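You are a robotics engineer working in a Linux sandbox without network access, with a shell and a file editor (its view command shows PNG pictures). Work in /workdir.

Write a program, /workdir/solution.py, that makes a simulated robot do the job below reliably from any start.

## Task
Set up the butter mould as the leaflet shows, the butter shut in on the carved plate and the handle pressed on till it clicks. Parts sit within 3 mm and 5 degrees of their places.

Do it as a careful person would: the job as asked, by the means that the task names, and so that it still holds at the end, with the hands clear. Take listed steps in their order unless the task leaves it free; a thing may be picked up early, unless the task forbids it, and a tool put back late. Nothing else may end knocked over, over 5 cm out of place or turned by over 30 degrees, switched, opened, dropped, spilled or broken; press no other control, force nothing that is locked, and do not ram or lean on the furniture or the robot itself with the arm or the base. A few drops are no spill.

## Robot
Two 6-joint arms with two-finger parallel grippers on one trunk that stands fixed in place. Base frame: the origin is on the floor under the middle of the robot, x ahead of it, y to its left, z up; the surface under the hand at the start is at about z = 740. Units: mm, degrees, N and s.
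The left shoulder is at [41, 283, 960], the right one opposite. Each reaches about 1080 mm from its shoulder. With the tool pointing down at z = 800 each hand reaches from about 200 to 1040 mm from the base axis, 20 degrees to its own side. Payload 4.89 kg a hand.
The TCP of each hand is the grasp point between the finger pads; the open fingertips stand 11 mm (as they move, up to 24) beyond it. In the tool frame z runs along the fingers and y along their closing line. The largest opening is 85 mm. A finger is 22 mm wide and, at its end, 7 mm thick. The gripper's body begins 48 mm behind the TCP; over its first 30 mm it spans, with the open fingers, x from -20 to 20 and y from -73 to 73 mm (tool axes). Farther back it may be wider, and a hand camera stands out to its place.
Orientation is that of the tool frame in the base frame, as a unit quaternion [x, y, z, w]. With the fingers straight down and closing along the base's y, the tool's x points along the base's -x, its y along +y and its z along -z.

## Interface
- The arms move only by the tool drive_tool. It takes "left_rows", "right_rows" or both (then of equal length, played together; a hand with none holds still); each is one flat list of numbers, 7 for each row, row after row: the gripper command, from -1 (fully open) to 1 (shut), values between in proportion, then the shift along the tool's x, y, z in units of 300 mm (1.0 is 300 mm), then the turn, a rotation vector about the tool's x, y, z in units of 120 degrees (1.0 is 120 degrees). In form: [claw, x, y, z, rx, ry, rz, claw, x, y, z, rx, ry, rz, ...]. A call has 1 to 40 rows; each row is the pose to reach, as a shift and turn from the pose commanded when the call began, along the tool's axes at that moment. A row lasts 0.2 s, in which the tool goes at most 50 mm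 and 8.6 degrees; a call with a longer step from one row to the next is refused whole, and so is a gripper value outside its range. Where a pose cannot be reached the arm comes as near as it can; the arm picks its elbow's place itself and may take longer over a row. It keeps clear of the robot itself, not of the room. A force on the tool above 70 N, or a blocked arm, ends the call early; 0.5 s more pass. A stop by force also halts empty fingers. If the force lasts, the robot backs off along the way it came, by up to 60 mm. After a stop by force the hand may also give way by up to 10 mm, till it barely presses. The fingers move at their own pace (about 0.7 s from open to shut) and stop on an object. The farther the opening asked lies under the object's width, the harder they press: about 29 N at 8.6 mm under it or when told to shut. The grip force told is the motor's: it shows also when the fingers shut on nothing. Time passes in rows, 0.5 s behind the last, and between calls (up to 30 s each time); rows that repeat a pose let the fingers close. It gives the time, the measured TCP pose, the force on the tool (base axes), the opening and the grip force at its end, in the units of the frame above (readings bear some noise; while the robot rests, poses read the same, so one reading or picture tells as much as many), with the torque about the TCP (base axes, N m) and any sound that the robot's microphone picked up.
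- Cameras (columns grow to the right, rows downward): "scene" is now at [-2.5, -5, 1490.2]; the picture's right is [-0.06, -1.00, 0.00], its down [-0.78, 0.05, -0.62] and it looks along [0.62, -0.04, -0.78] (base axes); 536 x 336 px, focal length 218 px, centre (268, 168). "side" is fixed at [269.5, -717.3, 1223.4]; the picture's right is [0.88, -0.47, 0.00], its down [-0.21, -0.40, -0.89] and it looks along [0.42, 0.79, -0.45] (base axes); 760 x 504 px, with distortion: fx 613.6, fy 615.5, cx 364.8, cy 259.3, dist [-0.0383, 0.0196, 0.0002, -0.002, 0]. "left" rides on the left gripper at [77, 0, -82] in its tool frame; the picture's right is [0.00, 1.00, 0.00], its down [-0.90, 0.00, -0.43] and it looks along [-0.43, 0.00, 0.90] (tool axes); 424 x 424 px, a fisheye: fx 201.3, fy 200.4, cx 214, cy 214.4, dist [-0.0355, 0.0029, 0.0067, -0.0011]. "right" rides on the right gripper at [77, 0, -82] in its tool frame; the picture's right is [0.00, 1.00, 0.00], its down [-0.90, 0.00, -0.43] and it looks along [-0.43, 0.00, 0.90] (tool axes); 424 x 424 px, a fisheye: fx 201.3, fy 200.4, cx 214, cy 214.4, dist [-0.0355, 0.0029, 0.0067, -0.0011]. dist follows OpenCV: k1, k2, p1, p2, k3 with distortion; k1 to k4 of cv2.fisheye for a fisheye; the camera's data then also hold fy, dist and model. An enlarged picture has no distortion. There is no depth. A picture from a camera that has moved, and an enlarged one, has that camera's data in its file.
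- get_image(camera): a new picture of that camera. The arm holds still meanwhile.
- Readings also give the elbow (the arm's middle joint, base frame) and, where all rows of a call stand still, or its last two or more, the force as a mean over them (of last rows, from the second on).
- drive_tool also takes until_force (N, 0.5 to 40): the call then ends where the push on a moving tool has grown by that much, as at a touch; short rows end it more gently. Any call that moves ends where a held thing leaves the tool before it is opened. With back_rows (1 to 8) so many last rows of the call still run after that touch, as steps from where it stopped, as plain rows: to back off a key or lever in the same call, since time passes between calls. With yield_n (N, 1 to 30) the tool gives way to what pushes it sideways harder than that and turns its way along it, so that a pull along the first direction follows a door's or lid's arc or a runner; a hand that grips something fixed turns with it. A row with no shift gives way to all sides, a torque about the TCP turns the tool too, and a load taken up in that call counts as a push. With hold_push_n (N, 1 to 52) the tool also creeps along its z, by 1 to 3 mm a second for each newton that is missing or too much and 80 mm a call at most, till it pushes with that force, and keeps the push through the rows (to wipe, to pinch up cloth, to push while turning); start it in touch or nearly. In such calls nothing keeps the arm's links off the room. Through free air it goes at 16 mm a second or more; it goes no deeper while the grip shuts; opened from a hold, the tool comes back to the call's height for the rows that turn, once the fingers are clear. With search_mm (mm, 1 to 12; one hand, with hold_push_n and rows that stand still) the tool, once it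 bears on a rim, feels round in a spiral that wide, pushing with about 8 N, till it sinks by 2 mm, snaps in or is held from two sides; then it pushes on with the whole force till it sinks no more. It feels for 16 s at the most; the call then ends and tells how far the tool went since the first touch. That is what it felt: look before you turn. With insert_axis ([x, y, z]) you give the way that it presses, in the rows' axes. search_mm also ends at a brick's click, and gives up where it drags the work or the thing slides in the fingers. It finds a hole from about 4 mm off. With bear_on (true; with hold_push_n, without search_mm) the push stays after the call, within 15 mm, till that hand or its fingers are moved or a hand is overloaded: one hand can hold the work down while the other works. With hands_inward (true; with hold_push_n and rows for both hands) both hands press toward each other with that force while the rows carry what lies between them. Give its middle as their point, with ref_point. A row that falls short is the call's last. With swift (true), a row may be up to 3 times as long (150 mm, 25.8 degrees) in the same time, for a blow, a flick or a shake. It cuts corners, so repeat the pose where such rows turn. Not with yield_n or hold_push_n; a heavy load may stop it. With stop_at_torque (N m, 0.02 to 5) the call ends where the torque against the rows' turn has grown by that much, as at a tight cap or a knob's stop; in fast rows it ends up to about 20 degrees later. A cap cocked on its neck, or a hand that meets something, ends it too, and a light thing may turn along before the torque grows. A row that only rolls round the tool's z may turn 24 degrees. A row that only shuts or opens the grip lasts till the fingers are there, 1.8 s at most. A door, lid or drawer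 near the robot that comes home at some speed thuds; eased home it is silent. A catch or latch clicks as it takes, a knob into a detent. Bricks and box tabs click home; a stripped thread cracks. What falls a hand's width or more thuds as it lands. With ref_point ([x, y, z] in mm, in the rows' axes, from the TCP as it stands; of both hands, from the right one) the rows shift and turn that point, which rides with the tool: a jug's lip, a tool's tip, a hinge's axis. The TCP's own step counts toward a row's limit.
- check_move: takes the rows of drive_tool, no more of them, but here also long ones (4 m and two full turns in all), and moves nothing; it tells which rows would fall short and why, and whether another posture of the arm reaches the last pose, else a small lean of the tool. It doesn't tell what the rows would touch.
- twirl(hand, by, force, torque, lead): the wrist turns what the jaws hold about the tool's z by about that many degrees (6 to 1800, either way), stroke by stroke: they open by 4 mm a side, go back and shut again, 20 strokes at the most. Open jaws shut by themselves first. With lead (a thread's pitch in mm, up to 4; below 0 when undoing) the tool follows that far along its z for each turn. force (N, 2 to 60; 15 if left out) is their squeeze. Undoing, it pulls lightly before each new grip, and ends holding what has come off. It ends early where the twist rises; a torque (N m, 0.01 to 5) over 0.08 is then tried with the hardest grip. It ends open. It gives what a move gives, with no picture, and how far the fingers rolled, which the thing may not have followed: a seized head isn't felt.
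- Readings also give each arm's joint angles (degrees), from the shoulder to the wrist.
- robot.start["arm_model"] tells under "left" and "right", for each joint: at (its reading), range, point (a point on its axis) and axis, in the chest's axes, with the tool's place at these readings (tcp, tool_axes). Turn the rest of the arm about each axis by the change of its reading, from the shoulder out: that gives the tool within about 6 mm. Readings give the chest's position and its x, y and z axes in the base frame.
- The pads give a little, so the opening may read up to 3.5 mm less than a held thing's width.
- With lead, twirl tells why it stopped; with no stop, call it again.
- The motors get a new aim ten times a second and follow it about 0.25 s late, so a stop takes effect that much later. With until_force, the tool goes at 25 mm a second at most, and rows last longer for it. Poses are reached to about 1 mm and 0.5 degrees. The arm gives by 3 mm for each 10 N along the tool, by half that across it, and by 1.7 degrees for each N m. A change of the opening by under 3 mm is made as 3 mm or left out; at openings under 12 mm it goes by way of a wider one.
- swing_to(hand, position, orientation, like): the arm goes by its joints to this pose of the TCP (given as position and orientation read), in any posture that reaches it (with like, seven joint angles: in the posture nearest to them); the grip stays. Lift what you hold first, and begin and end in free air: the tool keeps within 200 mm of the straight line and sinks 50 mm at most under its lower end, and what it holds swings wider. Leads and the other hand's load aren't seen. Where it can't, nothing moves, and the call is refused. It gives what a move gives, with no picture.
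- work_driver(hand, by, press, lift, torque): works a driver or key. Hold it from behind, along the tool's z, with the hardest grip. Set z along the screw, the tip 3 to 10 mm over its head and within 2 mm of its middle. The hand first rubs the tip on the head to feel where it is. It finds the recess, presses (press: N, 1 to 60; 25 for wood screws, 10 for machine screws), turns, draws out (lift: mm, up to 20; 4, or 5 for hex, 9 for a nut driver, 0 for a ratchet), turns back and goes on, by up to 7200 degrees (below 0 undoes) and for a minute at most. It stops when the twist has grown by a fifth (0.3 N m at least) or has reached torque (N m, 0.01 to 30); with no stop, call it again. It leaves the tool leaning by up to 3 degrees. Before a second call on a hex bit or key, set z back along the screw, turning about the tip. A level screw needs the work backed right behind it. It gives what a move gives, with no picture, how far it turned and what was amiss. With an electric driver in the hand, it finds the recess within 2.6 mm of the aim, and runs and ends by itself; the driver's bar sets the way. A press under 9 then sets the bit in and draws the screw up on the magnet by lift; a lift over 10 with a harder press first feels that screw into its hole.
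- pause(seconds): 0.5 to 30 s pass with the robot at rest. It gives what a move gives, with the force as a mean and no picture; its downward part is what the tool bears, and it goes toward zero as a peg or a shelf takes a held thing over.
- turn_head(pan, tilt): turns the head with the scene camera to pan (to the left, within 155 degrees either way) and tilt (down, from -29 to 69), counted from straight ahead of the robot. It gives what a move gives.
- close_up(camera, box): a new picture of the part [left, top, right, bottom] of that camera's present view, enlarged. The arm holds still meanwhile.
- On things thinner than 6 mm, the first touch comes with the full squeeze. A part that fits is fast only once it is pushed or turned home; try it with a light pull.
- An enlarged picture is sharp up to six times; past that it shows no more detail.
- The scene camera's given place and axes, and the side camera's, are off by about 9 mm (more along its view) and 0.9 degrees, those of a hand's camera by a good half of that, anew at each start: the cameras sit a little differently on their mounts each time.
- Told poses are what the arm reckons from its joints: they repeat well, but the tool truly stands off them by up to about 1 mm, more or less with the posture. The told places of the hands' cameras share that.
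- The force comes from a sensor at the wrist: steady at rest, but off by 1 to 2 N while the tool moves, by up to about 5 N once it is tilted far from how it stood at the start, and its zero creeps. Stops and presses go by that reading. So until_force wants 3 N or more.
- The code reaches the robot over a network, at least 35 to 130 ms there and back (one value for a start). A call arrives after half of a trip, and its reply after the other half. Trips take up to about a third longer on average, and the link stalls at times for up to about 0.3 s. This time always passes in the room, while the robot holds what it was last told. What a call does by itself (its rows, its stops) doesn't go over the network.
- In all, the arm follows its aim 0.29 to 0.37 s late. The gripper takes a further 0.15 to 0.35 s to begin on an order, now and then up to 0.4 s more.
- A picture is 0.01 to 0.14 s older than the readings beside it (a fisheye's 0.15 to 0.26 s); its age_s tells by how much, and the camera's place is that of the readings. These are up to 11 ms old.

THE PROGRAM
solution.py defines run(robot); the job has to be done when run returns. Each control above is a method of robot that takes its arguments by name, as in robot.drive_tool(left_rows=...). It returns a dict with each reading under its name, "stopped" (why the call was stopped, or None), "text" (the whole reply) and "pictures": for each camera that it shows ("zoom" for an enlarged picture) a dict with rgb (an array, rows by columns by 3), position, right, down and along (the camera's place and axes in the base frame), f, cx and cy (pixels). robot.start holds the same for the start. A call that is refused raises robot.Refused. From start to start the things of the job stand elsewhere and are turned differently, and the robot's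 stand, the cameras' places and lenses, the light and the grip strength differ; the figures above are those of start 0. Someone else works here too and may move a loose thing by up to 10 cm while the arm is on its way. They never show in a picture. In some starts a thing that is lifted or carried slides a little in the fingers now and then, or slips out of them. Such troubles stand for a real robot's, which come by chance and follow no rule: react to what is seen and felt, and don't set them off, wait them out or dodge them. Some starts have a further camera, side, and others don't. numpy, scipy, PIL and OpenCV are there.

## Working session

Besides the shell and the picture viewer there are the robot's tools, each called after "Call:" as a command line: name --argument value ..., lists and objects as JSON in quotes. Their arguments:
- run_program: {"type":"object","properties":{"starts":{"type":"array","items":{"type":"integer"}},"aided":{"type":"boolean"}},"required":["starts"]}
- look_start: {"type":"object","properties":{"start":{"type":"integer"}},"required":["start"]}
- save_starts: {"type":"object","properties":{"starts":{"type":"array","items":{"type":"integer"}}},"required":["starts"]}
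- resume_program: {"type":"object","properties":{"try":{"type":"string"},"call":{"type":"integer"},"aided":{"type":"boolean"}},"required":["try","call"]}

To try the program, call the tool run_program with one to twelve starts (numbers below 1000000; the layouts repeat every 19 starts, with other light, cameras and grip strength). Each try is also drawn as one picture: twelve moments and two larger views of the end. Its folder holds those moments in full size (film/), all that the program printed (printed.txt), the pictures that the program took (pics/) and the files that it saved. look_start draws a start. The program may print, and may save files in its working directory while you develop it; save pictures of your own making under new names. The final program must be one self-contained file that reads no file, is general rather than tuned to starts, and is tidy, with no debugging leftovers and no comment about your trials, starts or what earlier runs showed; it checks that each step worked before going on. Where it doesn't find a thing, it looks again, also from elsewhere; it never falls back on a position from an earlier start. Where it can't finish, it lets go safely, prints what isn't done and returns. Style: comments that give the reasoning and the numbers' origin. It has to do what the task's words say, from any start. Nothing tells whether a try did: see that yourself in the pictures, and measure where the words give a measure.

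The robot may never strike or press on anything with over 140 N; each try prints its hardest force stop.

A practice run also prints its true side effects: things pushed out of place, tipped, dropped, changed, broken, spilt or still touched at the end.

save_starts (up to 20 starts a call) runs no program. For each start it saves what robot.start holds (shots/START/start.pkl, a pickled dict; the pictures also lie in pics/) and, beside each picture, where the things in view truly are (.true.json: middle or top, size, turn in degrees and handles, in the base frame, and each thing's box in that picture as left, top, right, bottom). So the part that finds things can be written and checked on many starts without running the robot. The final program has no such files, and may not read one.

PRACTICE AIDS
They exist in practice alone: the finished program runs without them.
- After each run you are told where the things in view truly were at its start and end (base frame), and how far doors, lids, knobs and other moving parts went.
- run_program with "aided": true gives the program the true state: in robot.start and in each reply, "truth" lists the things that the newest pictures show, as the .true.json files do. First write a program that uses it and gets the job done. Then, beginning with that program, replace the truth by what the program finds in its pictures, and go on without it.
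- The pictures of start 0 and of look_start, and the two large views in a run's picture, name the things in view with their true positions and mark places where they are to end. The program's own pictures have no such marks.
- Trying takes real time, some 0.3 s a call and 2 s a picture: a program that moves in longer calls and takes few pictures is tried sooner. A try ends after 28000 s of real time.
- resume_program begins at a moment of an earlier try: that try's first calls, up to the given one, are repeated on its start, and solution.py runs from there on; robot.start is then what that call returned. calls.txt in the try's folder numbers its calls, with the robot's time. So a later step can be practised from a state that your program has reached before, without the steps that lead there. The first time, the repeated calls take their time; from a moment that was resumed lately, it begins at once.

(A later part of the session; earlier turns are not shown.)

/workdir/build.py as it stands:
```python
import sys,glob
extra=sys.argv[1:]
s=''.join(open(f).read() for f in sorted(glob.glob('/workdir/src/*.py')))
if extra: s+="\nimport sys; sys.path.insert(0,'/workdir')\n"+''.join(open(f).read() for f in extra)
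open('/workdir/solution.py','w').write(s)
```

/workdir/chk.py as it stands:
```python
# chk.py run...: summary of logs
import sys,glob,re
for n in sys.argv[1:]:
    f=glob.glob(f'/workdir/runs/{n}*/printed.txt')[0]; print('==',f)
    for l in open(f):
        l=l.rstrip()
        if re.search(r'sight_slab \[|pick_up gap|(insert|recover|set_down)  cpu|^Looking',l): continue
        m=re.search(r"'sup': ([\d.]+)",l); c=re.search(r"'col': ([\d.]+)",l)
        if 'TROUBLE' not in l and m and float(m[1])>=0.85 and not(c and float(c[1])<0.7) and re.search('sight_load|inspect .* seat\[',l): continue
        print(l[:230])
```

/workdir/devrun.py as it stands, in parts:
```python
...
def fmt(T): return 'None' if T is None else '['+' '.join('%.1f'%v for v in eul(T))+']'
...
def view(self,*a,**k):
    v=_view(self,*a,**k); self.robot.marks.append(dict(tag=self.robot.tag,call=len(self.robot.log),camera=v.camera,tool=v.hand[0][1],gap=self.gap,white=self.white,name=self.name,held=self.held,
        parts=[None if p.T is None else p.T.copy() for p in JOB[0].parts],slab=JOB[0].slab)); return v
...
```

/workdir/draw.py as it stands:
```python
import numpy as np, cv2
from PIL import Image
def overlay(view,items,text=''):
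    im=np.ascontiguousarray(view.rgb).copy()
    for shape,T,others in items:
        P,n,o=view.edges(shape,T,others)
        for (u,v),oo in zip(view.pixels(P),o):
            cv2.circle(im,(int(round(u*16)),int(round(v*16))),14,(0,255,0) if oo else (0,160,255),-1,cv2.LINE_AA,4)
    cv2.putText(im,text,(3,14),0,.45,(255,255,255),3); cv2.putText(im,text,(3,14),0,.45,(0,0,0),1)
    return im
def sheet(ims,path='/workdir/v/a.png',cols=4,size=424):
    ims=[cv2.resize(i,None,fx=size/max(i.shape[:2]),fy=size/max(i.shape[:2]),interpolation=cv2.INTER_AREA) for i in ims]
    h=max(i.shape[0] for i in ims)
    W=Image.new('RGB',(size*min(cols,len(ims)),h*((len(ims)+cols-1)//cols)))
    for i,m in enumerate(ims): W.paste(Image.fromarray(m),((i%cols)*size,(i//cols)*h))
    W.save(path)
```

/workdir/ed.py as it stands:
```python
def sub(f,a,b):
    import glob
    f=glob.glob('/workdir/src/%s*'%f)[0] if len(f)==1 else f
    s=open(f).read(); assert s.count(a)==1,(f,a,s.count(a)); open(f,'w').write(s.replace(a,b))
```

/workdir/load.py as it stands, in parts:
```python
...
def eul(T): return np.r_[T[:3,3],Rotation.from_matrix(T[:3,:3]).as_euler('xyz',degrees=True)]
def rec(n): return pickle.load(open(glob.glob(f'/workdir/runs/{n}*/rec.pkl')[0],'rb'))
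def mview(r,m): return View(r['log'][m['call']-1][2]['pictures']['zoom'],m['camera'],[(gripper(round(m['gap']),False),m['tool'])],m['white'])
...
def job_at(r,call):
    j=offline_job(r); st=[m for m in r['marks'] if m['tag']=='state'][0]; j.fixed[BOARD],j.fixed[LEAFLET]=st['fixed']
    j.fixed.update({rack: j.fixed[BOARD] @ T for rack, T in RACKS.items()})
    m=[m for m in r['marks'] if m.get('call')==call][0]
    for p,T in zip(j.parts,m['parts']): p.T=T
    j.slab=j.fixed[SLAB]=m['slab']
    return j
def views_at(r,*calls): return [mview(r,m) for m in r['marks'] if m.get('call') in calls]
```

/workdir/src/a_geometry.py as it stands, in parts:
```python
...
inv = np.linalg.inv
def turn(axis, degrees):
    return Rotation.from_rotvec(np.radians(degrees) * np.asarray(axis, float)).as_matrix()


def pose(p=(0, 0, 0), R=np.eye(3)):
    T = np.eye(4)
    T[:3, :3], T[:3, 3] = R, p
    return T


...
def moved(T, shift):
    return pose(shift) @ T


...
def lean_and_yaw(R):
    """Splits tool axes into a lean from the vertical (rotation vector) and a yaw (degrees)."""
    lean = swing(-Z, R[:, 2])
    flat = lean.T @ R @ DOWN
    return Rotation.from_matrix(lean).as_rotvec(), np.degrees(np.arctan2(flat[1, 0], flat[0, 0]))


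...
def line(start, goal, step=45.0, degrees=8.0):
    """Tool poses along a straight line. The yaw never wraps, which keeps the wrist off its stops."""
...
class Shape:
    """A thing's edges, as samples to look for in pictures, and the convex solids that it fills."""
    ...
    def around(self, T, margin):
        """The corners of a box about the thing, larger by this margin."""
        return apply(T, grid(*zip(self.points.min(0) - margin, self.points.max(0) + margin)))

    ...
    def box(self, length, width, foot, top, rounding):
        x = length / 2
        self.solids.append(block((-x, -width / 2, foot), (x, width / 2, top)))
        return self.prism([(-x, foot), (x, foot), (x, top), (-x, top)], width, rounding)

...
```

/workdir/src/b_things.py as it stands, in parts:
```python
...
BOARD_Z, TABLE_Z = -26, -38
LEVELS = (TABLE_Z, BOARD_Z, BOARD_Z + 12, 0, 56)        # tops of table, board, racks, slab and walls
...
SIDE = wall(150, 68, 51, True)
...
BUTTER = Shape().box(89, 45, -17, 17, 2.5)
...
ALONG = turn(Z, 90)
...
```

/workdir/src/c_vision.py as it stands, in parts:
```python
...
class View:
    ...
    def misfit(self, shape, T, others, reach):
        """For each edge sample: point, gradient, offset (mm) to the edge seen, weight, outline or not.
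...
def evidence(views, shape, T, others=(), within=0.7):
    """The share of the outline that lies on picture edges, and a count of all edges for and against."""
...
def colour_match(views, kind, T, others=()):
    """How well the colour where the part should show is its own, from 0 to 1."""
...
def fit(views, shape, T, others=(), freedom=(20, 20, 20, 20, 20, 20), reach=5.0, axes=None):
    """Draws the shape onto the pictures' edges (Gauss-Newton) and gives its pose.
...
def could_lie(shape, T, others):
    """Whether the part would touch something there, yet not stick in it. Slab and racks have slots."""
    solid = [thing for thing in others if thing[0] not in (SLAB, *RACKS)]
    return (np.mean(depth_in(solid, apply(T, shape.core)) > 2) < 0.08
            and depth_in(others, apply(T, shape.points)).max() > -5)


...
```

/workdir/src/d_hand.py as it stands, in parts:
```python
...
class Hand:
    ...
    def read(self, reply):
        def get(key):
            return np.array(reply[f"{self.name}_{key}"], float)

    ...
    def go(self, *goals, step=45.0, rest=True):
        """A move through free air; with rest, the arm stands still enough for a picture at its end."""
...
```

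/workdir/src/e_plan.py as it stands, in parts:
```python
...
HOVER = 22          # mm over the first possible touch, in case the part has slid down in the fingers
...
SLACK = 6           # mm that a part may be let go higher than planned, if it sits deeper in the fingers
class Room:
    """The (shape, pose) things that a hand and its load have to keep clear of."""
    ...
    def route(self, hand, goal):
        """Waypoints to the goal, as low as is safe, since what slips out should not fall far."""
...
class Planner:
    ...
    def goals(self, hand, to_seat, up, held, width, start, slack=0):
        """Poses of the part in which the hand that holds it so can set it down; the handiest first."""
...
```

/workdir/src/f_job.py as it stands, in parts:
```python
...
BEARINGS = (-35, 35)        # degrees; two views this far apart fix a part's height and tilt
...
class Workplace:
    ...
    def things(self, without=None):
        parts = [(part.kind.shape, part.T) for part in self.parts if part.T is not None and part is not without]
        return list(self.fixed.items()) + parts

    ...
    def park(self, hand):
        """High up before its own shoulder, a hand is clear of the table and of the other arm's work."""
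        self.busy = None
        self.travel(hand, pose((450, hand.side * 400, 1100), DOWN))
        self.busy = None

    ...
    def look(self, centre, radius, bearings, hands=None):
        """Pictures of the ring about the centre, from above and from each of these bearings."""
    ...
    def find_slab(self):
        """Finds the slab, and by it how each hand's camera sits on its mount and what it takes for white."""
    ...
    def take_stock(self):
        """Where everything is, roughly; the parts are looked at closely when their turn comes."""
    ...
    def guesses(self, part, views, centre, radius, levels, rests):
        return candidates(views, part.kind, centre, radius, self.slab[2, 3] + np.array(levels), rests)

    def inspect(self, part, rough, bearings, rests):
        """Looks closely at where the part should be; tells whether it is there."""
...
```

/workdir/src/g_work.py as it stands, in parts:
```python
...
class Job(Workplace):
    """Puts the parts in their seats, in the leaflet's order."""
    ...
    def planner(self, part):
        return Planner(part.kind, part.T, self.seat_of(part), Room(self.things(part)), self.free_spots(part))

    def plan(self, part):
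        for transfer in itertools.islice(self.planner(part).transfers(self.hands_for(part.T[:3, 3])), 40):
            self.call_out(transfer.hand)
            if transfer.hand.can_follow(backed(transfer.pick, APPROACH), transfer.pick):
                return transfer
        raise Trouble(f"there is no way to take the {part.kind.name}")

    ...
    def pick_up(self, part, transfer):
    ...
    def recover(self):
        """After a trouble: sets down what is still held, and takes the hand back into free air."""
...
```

View /workdir/runs/025_start1/film.png

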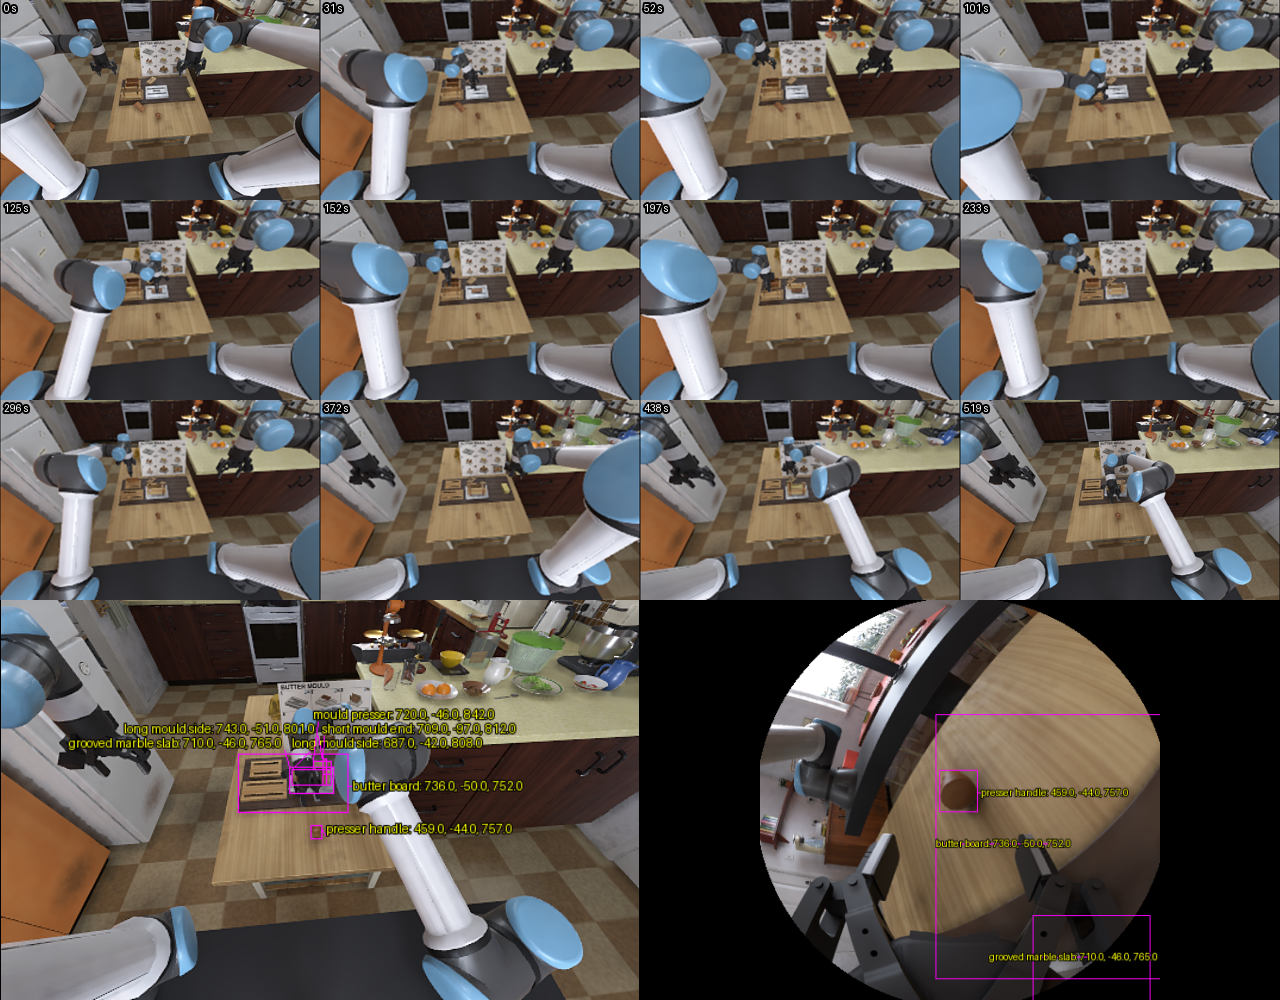

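```bash
cd /workdir && sed -i "s/re.search('sight_load|inspect .\* seat\\\\\[',l)/re.search(r'sight_load|inspect .* seat\\\\[',l)/" chk.py && cat > calls.py <<'E'
# calls.py run first last
exec(open('load.py').read())
r=rec(sys.argv[1])
for i in range(int(sys.argv[2]),int(sys.argv[3])+1):
    name,kw,rep=r['log'][i-1]
    hs=[h for h in('left','right') if h+'_rows' in kw or kw.get('camera')==h] or ['left','right']
    if name in('drive_tool','pause'):
        for h in hs:
            T=pose(rep[h+'_position'],Rotation.from_quat(rep[h+'_orientation']).as_matrix()); l,y=lean_and_yaw(T[:3,:3])
            print(i,name,'%.1f'%rep['clock'],h,len(kw.get(h+'_rows',[]))//7,{k:v for k,v in kw.items() if 'rows' not in k},T[:3,3],np.degrees(l[:2]),round(y),'F',rep[h+'_force'],'T',rep[h+'_torque'],rep[h+'_finger_gap'],rep[h+'_finger_force'],rep['stopped'] or '')
    else: print(i,name)
E
python3 calls.py 025_start1 254 271; ls runs/025_start1/film
```

```text
254 close_up
255 check_move
256 drive_tool 480.1 right 14 {} [515.2 -36.3 803.7] [-5.62 43.78] 7 F [1.3, 1.7, -1.0] T [-0.29, 0.31, 0.2] 62.4 0.1 
257 close_up
258 drive_tool 488.6 right 40 {'until_force': 8} [516.9 -35.6 793.4] [-7.01 55.86] -33 F [0.8, 2.3, -1.2] T [-0.32, 0.29, 0.28] 62.4 0.0 stopped in row 38 (right hand): the force on the tool changed by as much as was asked; the commanded pose now lies on the row's line, as far along as the tool got
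259 drive_tool 489.9 right 1 {} [516.8 -35.6 793.5] [-7.06 55.88] -33 F [1.0, 2.3, -1.3] T [-0.33, 0.31, 0.28] 76.4 0.1 
260 drive_tool 491.5 right 4 {} [558.9 -30.7 821.1] [-7.06 56.05] -33 F [1.0, 2.6, -1.3] T [-0.35, 0.32, 0.31] 76.4 0.1 
261 drive_tool 494.6 right 12 {} [460.8 -47.6 867.3] [ -8.79 -12.17] -35 F [0.6, 0.2, -1.8] T [0.03, 0.04, -0.03] 85.2 0.1 
262 close_up
263 drive_tool 498.2 right 14 {} [463.5 -43.  867. ] [  8.54 -12.25] 35 F [0.1, -0.8, -1.5] T [0.16, -0.04, 0.0] 85.2 0.2 
264 close_up
265 check_move
266 drive_tool 504.0 right 14 {} [515.7 -36.4 802.6] [-5.4  44.43] 7 F [1.2, 1.6, -0.9] T [-0.28, 0.28, 0.2] 62.4 0.0 
267 close_up
268 drive_tool 512.9 right 40 {'until_force': 8} [517.6 -36.2 789.8] [-7.34 59.24] -38 F [1.1, 2.7, -1.0] T [-0.33, 0.27, 0.35] 62.4 0.1 
269 drive_tool 516.2 right 40 {'until_force': 8} [518.4 -35.2 788.1] [-8.7  60.74] -51 F [1.0, 2.9, -1.5] T [-0.35, 0.37, 0.38] 62.4 0.1 stopped in row 14 (right hand): the force on the tool changed by as much as was asked; the commanded pose now lies on the row's line, as far along as the tool got
270 drive_tool 517.5 right 1 {} [518.5 -35.  788.3] [-8.54 60.79] -51 F [0.5, 2.6, -0.7] T [-0.33, 0.17, 0.36] 76.4 0.0 
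271 drive_tool 519.0 right 4 {} [559.1 -29.  812.9] [-7.79 59.94] -51 F [-12.4, 0.7, 3.2] T [-0.24, -0.53, -0.04] 76.4 0.0 
00_0s.png
01_31s.png
02_52s.png
03_101s.png
04_125s.png
05_152s.png
06_197s.png
07_233s.png
08_296s.png
09_372s.png
10_438s.png
11_519s.png
```

```bash
cd /workdir
python3 -c "
import json;j=json.load(open('shots/5/pics/000_scene.true.json'));print(str(j)[:1200])"
cat > t9.py <<'E'
exec(open('load.py').read())
r=rec('025_start6'); ims=[]
print([(m['call'],m['tag']) for m in r['marks'] if 70<m.get('call',0)<90])
j=job_at(r,80); vs=views_at(r,78,80); p=j.parts[1]; o=j.things(p)
t=time.time(); G=j.guesses(p,vs,np.r_[705,250,752],150,LEVELS,p.kind.rests); print(time.time()-t,len(G))
for i,T in enumerate(G[:30]): print(i,eul(T),round(colour_match(vs,p.kind,T,o),2),could_lie(SIDE,T,o))
T=pose((705,250,786.5),ALONG); T=fit(vs,SIDE,T,o,reach=3); print(eul(T),evidence(vs,SIDE,T,o))
sheet([overlay(v,[(SIDE,T,o)]) for v in vs],cols=4,size=600)
E
python3 t9.py
```

```text
{'time_s': 0.0, 'things': [{'name': 'carved plate', 'centre': [658.0, -115.0, 761.0], 'size': [90.0, 46.0, 18.0], 'yaw': 96.0, 'tilt': 0, 'foot_top_z': [752.0, 770.0], 'box': [322, 184, 349, 196]}, {'name': 'long mould side', 'centre': [695.0, 300.0, 786.0], 'size': [150.0, 10.0, 68.0], 'yaw': -90.0, 'tilt': 0, 'foot_top_z': [752.0, 820.0], 'box': [210, 155, 249, 172]}, {'name': 'short mould end', 'centre': [820.0, 300.0, 780.0], 'size': [104.0, 10.0, 56.0], 'yaw': -90.0, 'tilt': 0, 'foot_top_z': [752.0, 808.0], 'box': [226, 139, 250, 150]}, {'name': 'long mould side', 'centre': [755.0, 300.0, 786.0], 'size': [150.0, 10.0, 68.0], 'yaw': -90.0, 'tilt': 0, 'foot_top_z': [752.0, 820.0], 'box': [215, 145, 252, 162]}, {'name': 'short mould end', 'centre': [880.0, 300.0, 780.0], 'size': [104.0, 10.0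, 56.0], 'yaw': -90.0, 'tilt': 0, 'foot_top_z': [752.0, 808.0], 'box': [230, 130, 254, 142]}, {'name': 'cold butter pat', 'centre': [948.0, -132.0, 764.0], 'size': [89.0, 45.0, 34.0], 'yaw': 89.0, 'tilt': 28, 'foot_top_z': [739.0, 790.0], 'box': [328, 136, 350, 147]}, {'name': 'mould presser', 'centre': [854.0, -35.0, 771.0], 'size': [90.0, 46.0, 38.0], 'yaw': -106.0, 'tilt': 0, 'foot_top_z': 
[(71, '/pick_up'), (78, '/find'), (80, '/find'), (82, '/find/inspect'), (84, '/find/inspect'), (87, '/pick_up')]
4.320579528808594 100
0 [680.   167.5  909.31  92.09  90.     0.  ] 0.31 False
1 [602.5  197.5  909.31  92.09  90.     0.  ] 0.43 False
2 [802.5  142.5  815.31  92.09  90.     0.  ] 0.2 False
3 [782.5  145.   827.31  92.09  90.     0.  ] 0.16 True
4 [682.5  175.   853.31  -0.    90.     0.  ] 0.59 True
5 [602.5  300.   909.31 -92.09  90.     0.  ] 0.64 False
6 [580.   160.   774.31 180.     0.    90.  ] 1.0 True
7 [600.   317.5  909.31  92.09  90.     0.  ] 0.68 False
8 [770.   147.5  839.31  92.09  90.     0.  ] 0.17 True
9 [580.   165.   786.31 180.     0.    90.  ] 1.0 True
10 [625.   262.5  774.31 180.     0.    90.  ] 0.99 False
11 [580.   167.5  798.31 180.     0.    90.  ] 1.0 False
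12 [580.   237.5  774.31 180.     0.    90.  ] 1.0 True
13 [580.   230.   786.31 180.     0.    90.  ] 1.0 True
14 [650.   210.   909.31  92.09  90.     0.  ] 0.57 False
15 [750.   152.5  853.31  92.09  90.     0.  ] 0.22 True
16 [727.5  375.   827.31  -0.    90.     0.  ] 0.69 False
17 [577.5  175.   812.31 180.     0.    90.  ] 1.0 False
18 [580.   222.5  798.31 180.     0.    90.  ] 1.0 False
19 [580.   210.   774.31 180.     0.    90.  ] 1.0 True
20 [740.   377.5  815.31  -0.    90.     0.  ] 0.69 True
21 [580.   195.   774.31 180.     0.    90.  ] 1.0 True
22 [577.5  147.5  839.31  92.09  90.     0.  ] 1.0 False
23 [577.5  155.   853.31  92.09  90.     0.  ] 1.0 False
24 [577.5  147.5  827.31  92.09  90.     0.  ] 1.0 True
25 [682.5  325.   853.31  -0.    90.     0.  ] 0.73 True
26 [707.5  282.5  839.31 -92.09  90.     0.  ] 0.67 True
27 [577.5  210.   812.31 180.     0.    90.  ] 1.0 False
28 [712.5  372.5  839.31  -0.    90.     0.  ] 0.71 False
29 [577.5  140.   815.31  92.09  90.     0.  ] 1.0 True
[705.44 249.46 785.94  -0.58   0.01  89.82] (np.float64(0.9526650862260299), np.float64(257.9382272660732))<sys>:0: UserWarning: Gimbal lock detected. Setting third angle to zero since it is not possible to uniquely determine all angles.
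```

```bash
cd /workdir && python3 - <<'E'
from ed import sub
sub('g','''        hand.asked = transfer.opening
        self.travel''','''        hand.asked, part.T = transfer.opening, transfer.pick @ transfer.held
        self.travel''')
E
cat > t9.py <<'E'
exec(open('load.py').read())
ims=[]
for n,calls in (('024',(207,212)),('025_start1',(207,)),('025_start2',(189,))):
  r=rec(n)
  for c in calls:
    j=job_at(r,c); v,=views_at(r,c); p=j.parts[5]; o=j.things(p); m=[m for m in r['marks'] if m.get('call')==c][0]
    tool=m['tool']; T0=tool@pose((0,0,23.7),turn(X,180))
    for rd in (1.5,2.5,3.5,4.5):
        S=Shape().box(89,45,-17,17,rd)
        T=fit([v],S,T0,o,(5,.7,5,1,6,1),3,tool[:3,:3]); print(n,c,rd,eul(inv(tool)@T),np.round(evidence([v],S,T,o,0.3),2))
    T=fit([v],BUTTER,T0,o,(5,.7,5,1,6,1),3,tool[:3,:3])
    ims+=[overlay(v,[(BUTTER,T,o)]),overlay(v,[(BUTTER,T0,o)])]
sheet(ims[:2]+ims[4:6],cols=2,size=800)
E
python3 t9.py
```

```text
024 207 1.5 [  -1.13    0.18   26.79 -179.76   -2.9     0.26] [ 0.67 28.05]
024 207 2.5 [  -0.66    0.18   25.94 -179.69   -2.92    0.26] [ 0.83 43.2 ]
024 207 3.5 [   0.17    0.34   25.09 -179.72   -3.57    0.02] [ 1. 38.]
024 207 4.5 [   0.1     0.37   25.42 -179.83   -1.26    0.04] [ 0.73 20.63]
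024 212 1.5 [  -0.58   -0.08   25.94 -179.68   -2.11   -0.01] [ 0.73 34.08]
024 212 2.5 [  -0.68    0.23   25.9  -179.73   -2.85    0.16] [ 0.7 32.3]
024 212 3.5 [   0.3     0.3    25.01 -179.68   -3.66    0.08] [ 0.91 38.2 ]
024 212 4.5 [   0.17    0.35   25.52 -179.86   -1.04    0.07] [ 0.71 19.53]
025_start1 207 1.5 [ -0.14  -0.54  24.66 179.71   0.66  -0.11] [ 0.7  27.26]
025_start1 207 2.5 [  0.17  -0.31  24.73 179.8   -0.77   0.02] [ 0.7  29.66]
025_start1 207 3.5 [  0.43   0.21  25.3  179.78  -3.16   0.18] [ 0.89 36.5 ]
025_start1 207 4.5 [  0.82   0.17  24.46 179.87  -3.06   0.2 ] [ 1. 37.]
025_start2 189 1.5 [ -1.02  -0.23  26.5  179.73  -1.57   0.16] [ 0.67 28.85]
025_start2 189 2.5 [ -1.27   0.13  26.47 179.68  -2.13   0.15] [ 0.76 37.4 ]
025_start2 189 3.5 [  0.1    0.1   25.51 179.78  -3.11   0.18] [ 1. 38.]
025_start2 189 4.5 [  0.53   0.09  24.66 179.78  -3.     0.19] [ 1. 38.]
```

View /workdir/v/a.png

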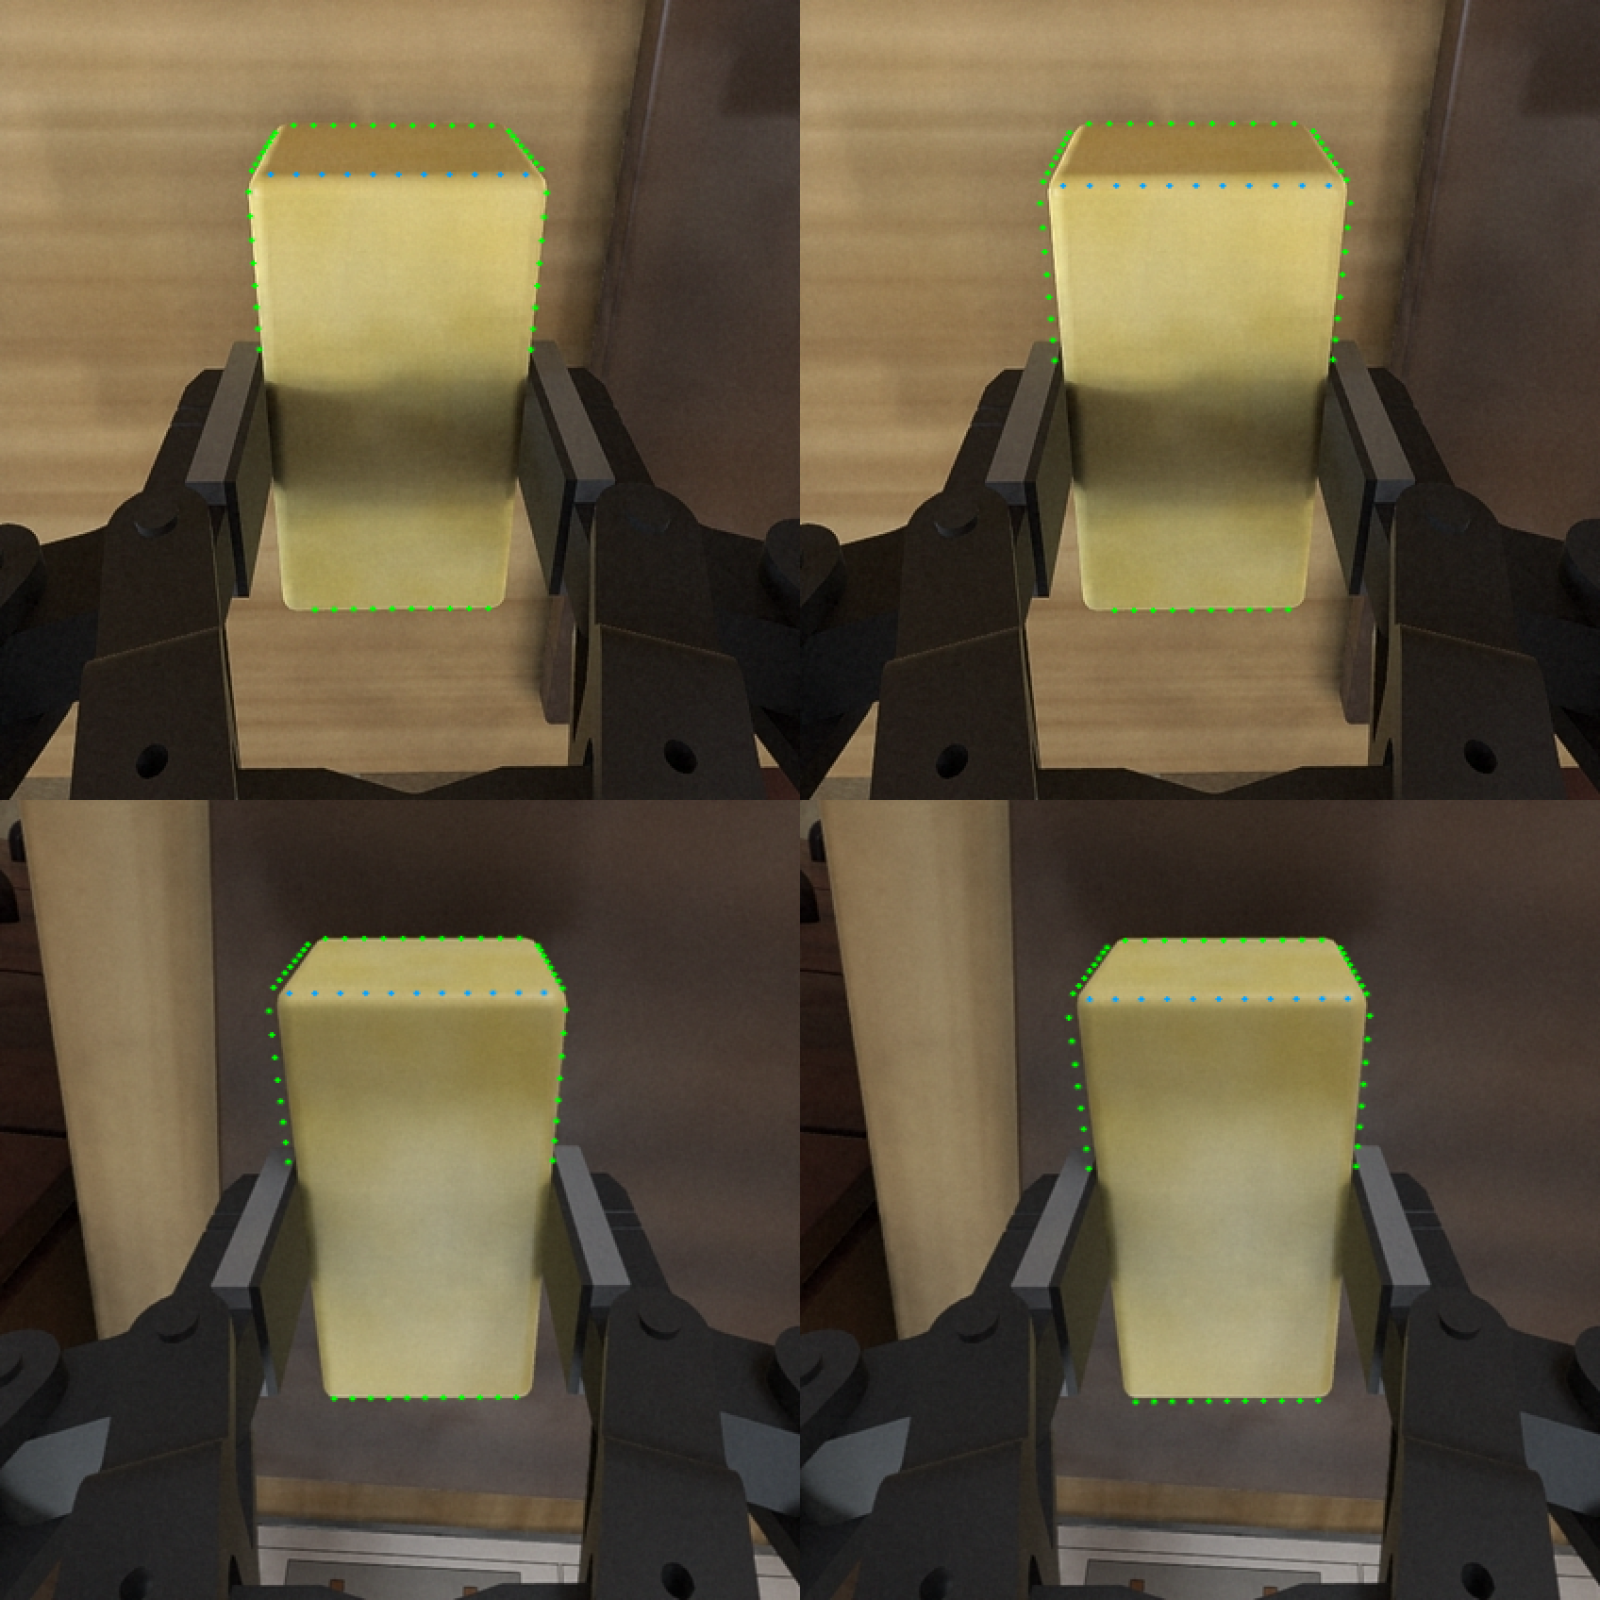

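```bash
cd /workdir && cat > t9.py <<'E'
exec(open('load.py').read())
def res(vs,S,T,o):
    e=[];
    for v in vs:
        _,_,off,w,ol=v.misfit(S,T,o,1.5); e+=list(np.minimum(np.abs(off[ol]),.7))
    return np.sqrt(np.mean(np.square(e)))
free=[];held=[]
for n in ('024','025_start1','025_start2'):
    r=rec(n); prev=None
    for m in r['marks']:
        if m.get('tag','').endswith('pick_up') and m['parts'][5] is not None and np.linalg.norm((m['parts'][5]-m['tool'])[:3,3])<90 and m['held'] is not None: last=(r,m)
        if 'sight_load' in m.get('tag','') and np.linalg.norm((m['parts'][5]-m['tool'])[:3,3])<30:
            j=job_at(r,m['call']); held.append(([mview(r,m)],m['tool']@pose((0,0,23.7),turn(X,180)),j.things(j.parts[5]),m['tool']))
    c=last[1]['call']; ms=[m for m in r['marks'] if c-8<m.get('call',0)<=c]; print([(m['call'],m['tag']) for m in ms])
    j=job_at(r,c); free.append(([mview(r,m) for m in ms[-3:]],j.parts[5].T,j.things(j.parts[5])))
for L,W,H,rd in itertools.product((89,),(44,45),(34,),(1.5,2,2.5,3,3.5)):
    S=Shape().box(L,W,-H/2,H/2,rd); out=[]
    for vs,T,o in free:
        T=fit(vs,S,T,o,reach=2); out+=[res(vs,S,T,o),T[2,3]]
    print('free',L,W,H,rd,np.array(out))
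for L,W,H,rd in itertools.product((89,),(43,43.5,44,44.5),(34,),(2,2.5,3)):
    S=Shape().box(L,W,-H/2,H/2,rd); out=[]
    for vs,T,o,tool in held:
        T=fit(vs,S,T,o,(5,.7,5,1,6,1),3,tool[:3,:3]); e=eul(inv(tool)@T); out.append([res(vs,S,T,o),e[0],e[2],e[4]])
    print('held',L,W,H,rd,np.mean(out,0),np.std(out,0))
E
python3 t9.py
```

```text
[(195, '/find'), (197, '/find/inspect'), (199, '/find/inspect'), (202, '/pick_up')]
[(195, '/find'), (197, '/find/inspect'), (199, '/find/inspect'), (202, '/pick_up')]
[(179, '/find/inspect'), (181, '/find/inspect'), (184, '/pick_up')]
free 89 44 34 1.5 [  0.38 756.5    0.32 768.98   0.32 770.24]
free 89 44 34 2 [  0.35 756.92   0.31 768.97   0.35 770.36]
free 89 44 34 2.5 [  0.35 757.36   0.37 769.36   0.37 770.88]
free 89 44 34 3 [  0.37 757.71   0.41 769.83   0.43 770.84]
free 89 44 34 3.5 [  0.31 760.26   0.47 768.57   0.45 771.71]
free 89 45 34 1.5 [  0.37 756.     0.34 768.06   0.4  768.77]
free 89 45 34 2 [  0.35 756.45   0.3  768.56   0.38 769.26]
free 89 45 34 2.5 [  0.32 756.92   0.21 768.92   0.35 770.12]
free 89 45 34 3 [  0.27 757.34   0.18 769.2    0.32 770.62]
free 89 45 34 3.5 [  0.26 757.58   0.23 769.08   0.28 771.01]
held 89 43 34 2 [ 0.08  0.05 24.21  0.42] [0.03 0.11 0.2  0.14]
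held 89 43 34 2.5 [ 0.1   0.34 23.76  0.41] [0.04 0.12 0.2  0.14]
held 89 43 34 3 [ 0.12  0.62 23.3   0.43] [0.05 0.15 0.2  0.15]
held 89 43.5 34 2 [ 0.07 -0.22 24.86 -0.35] [0.03 0.1  0.2  0.2 ]
held 89 43.5 34 2.5 [ 0.07  0.07 24.41 -0.37] [0.03 0.1  0.2  0.19]
held 89 43.5 34 3 [ 0.07  0.37 23.95 -0.4 ] [0.03 0.1  0.21 0.18]
held 89 44 34 2 [ 0.14 -0.43 25.52 -1.27] [0.04 0.19 0.17 0.34]
held 89 44 34 2.5 [ 0.11 -0.15 25.07 -1.27] [0.03 0.15 0.18 0.31]
held 89 44 34 3 [ 0.11  0.14 24.61 -1.29] [0.02 0.11 0.18 0.28]
held 89 44.5 34 2 [ 0.21 -0.71 26.06 -1.89] [0.06 0.23 0.19 0.31]
held 89 44.5 34 2.5 [ 0.19 -0.41 25.61 -1.92] [0.04 0.19 0.19 0.29]
held 89 44.5 34 3 [ 0.17 -0.11 25.16 -1.94] [0.02 0.16 0.2  0.29]
```

```bash
cd /workdir && python3 - <<'E'
from ed import sub
sub('b','''# The slab's frame''','''def butter(width):
    return Shape().box(89, width, -17, 17, 2.8)


# The slab's frame''')
sub('b','BUTTER = Shape().box(89, 45, -17, 17, 2.5)','BUTTER = butter(45)')
sub('g','''        views = [hand.view(shape.around(hand.pose @ hand.held, 15))]
''','''        if part.kind.soft and abs(hand.gap - 45) < 4:
            shape = butter(hand.gap)         # it is as narrow as the fingers squeeze it
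        views = [hand.view(shape.around(hand.pose @ hand.held, 15))]
''')
E
cat > exp6.py <<'E'
LIMIT=99
def job(robot):
    j=Job(robot); rng=np.random.default_rng(int(abs(robot.start['left_position'][0]*10+robot.start['right_position'][1]*10)))
    for h in j.hands: j.park(h)
    j.find_slab(); j.take_stock()
    for i in ([1,4,2,3] if rng.random()<.5 else [3,1,4,2])+[0,6,7]:
        part=j.parts[i]
        try:
            if not j.inspect(part,part.T,BEARINGS,part.kind.rests): part.T=None; continue
            t=j.plan(part); j.pick_up(part,t); hand=t.hand
            goal=next(j.planner(part).goals(hand,t.to_seat,t.up,hand.held,hand.gap,hand.aim,SLACK))
            way=Room(j.things(part)).route(hand,moved(goal@inv(hand.held),(part.kind.entry+HOVER)*Z))
            poses=[T for a,b in zip([hand.aim]+way,way) for T in line(a,b)+[b]][:16]
            k=int(rng.integers(0,max(1,int(len(poses)*.6)))); poses=poses[:k+4]
            rows=hand.rows(poses[:k]); hand.asked=40 if i in(1,2,3,4) else 75; rows+=hand.rows(poses[k:])
            hand.load=None; hand.aim=poses[-1]; hand.read(robot.drive_tool(**{hand.name+'_rows':rows})); hand.at_rest=False
            last=poses[min(k+1,len(poses)-1)]@hand.held; part.T=None
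            hand.go(moved(hand.aim,60*Z))
            centre=np.r_[last[:2,3],j.slab[2,3]+BOARD_Z]
            robot.tag='drop%d'%i; robot.marks.append(dict(tag='dropped',i=i,last=last))
            j.look(centre,150,(-35,35,75,0,-75)); robot.tag=''
            print('dropped',i,k,fmt(last),[(t['centre'],t['yaw'],t['tilt']) for t in robot.log[-1][2].get('truth',[]) if part.kind.name.split()[-1] in t['name'].split()[-1]])
        except (Trouble,StopIteration) as e:
            print('skip',i,e); j.recover()
E
python3 build.py devrun.py exp6.py
```

```text
(no output)
```

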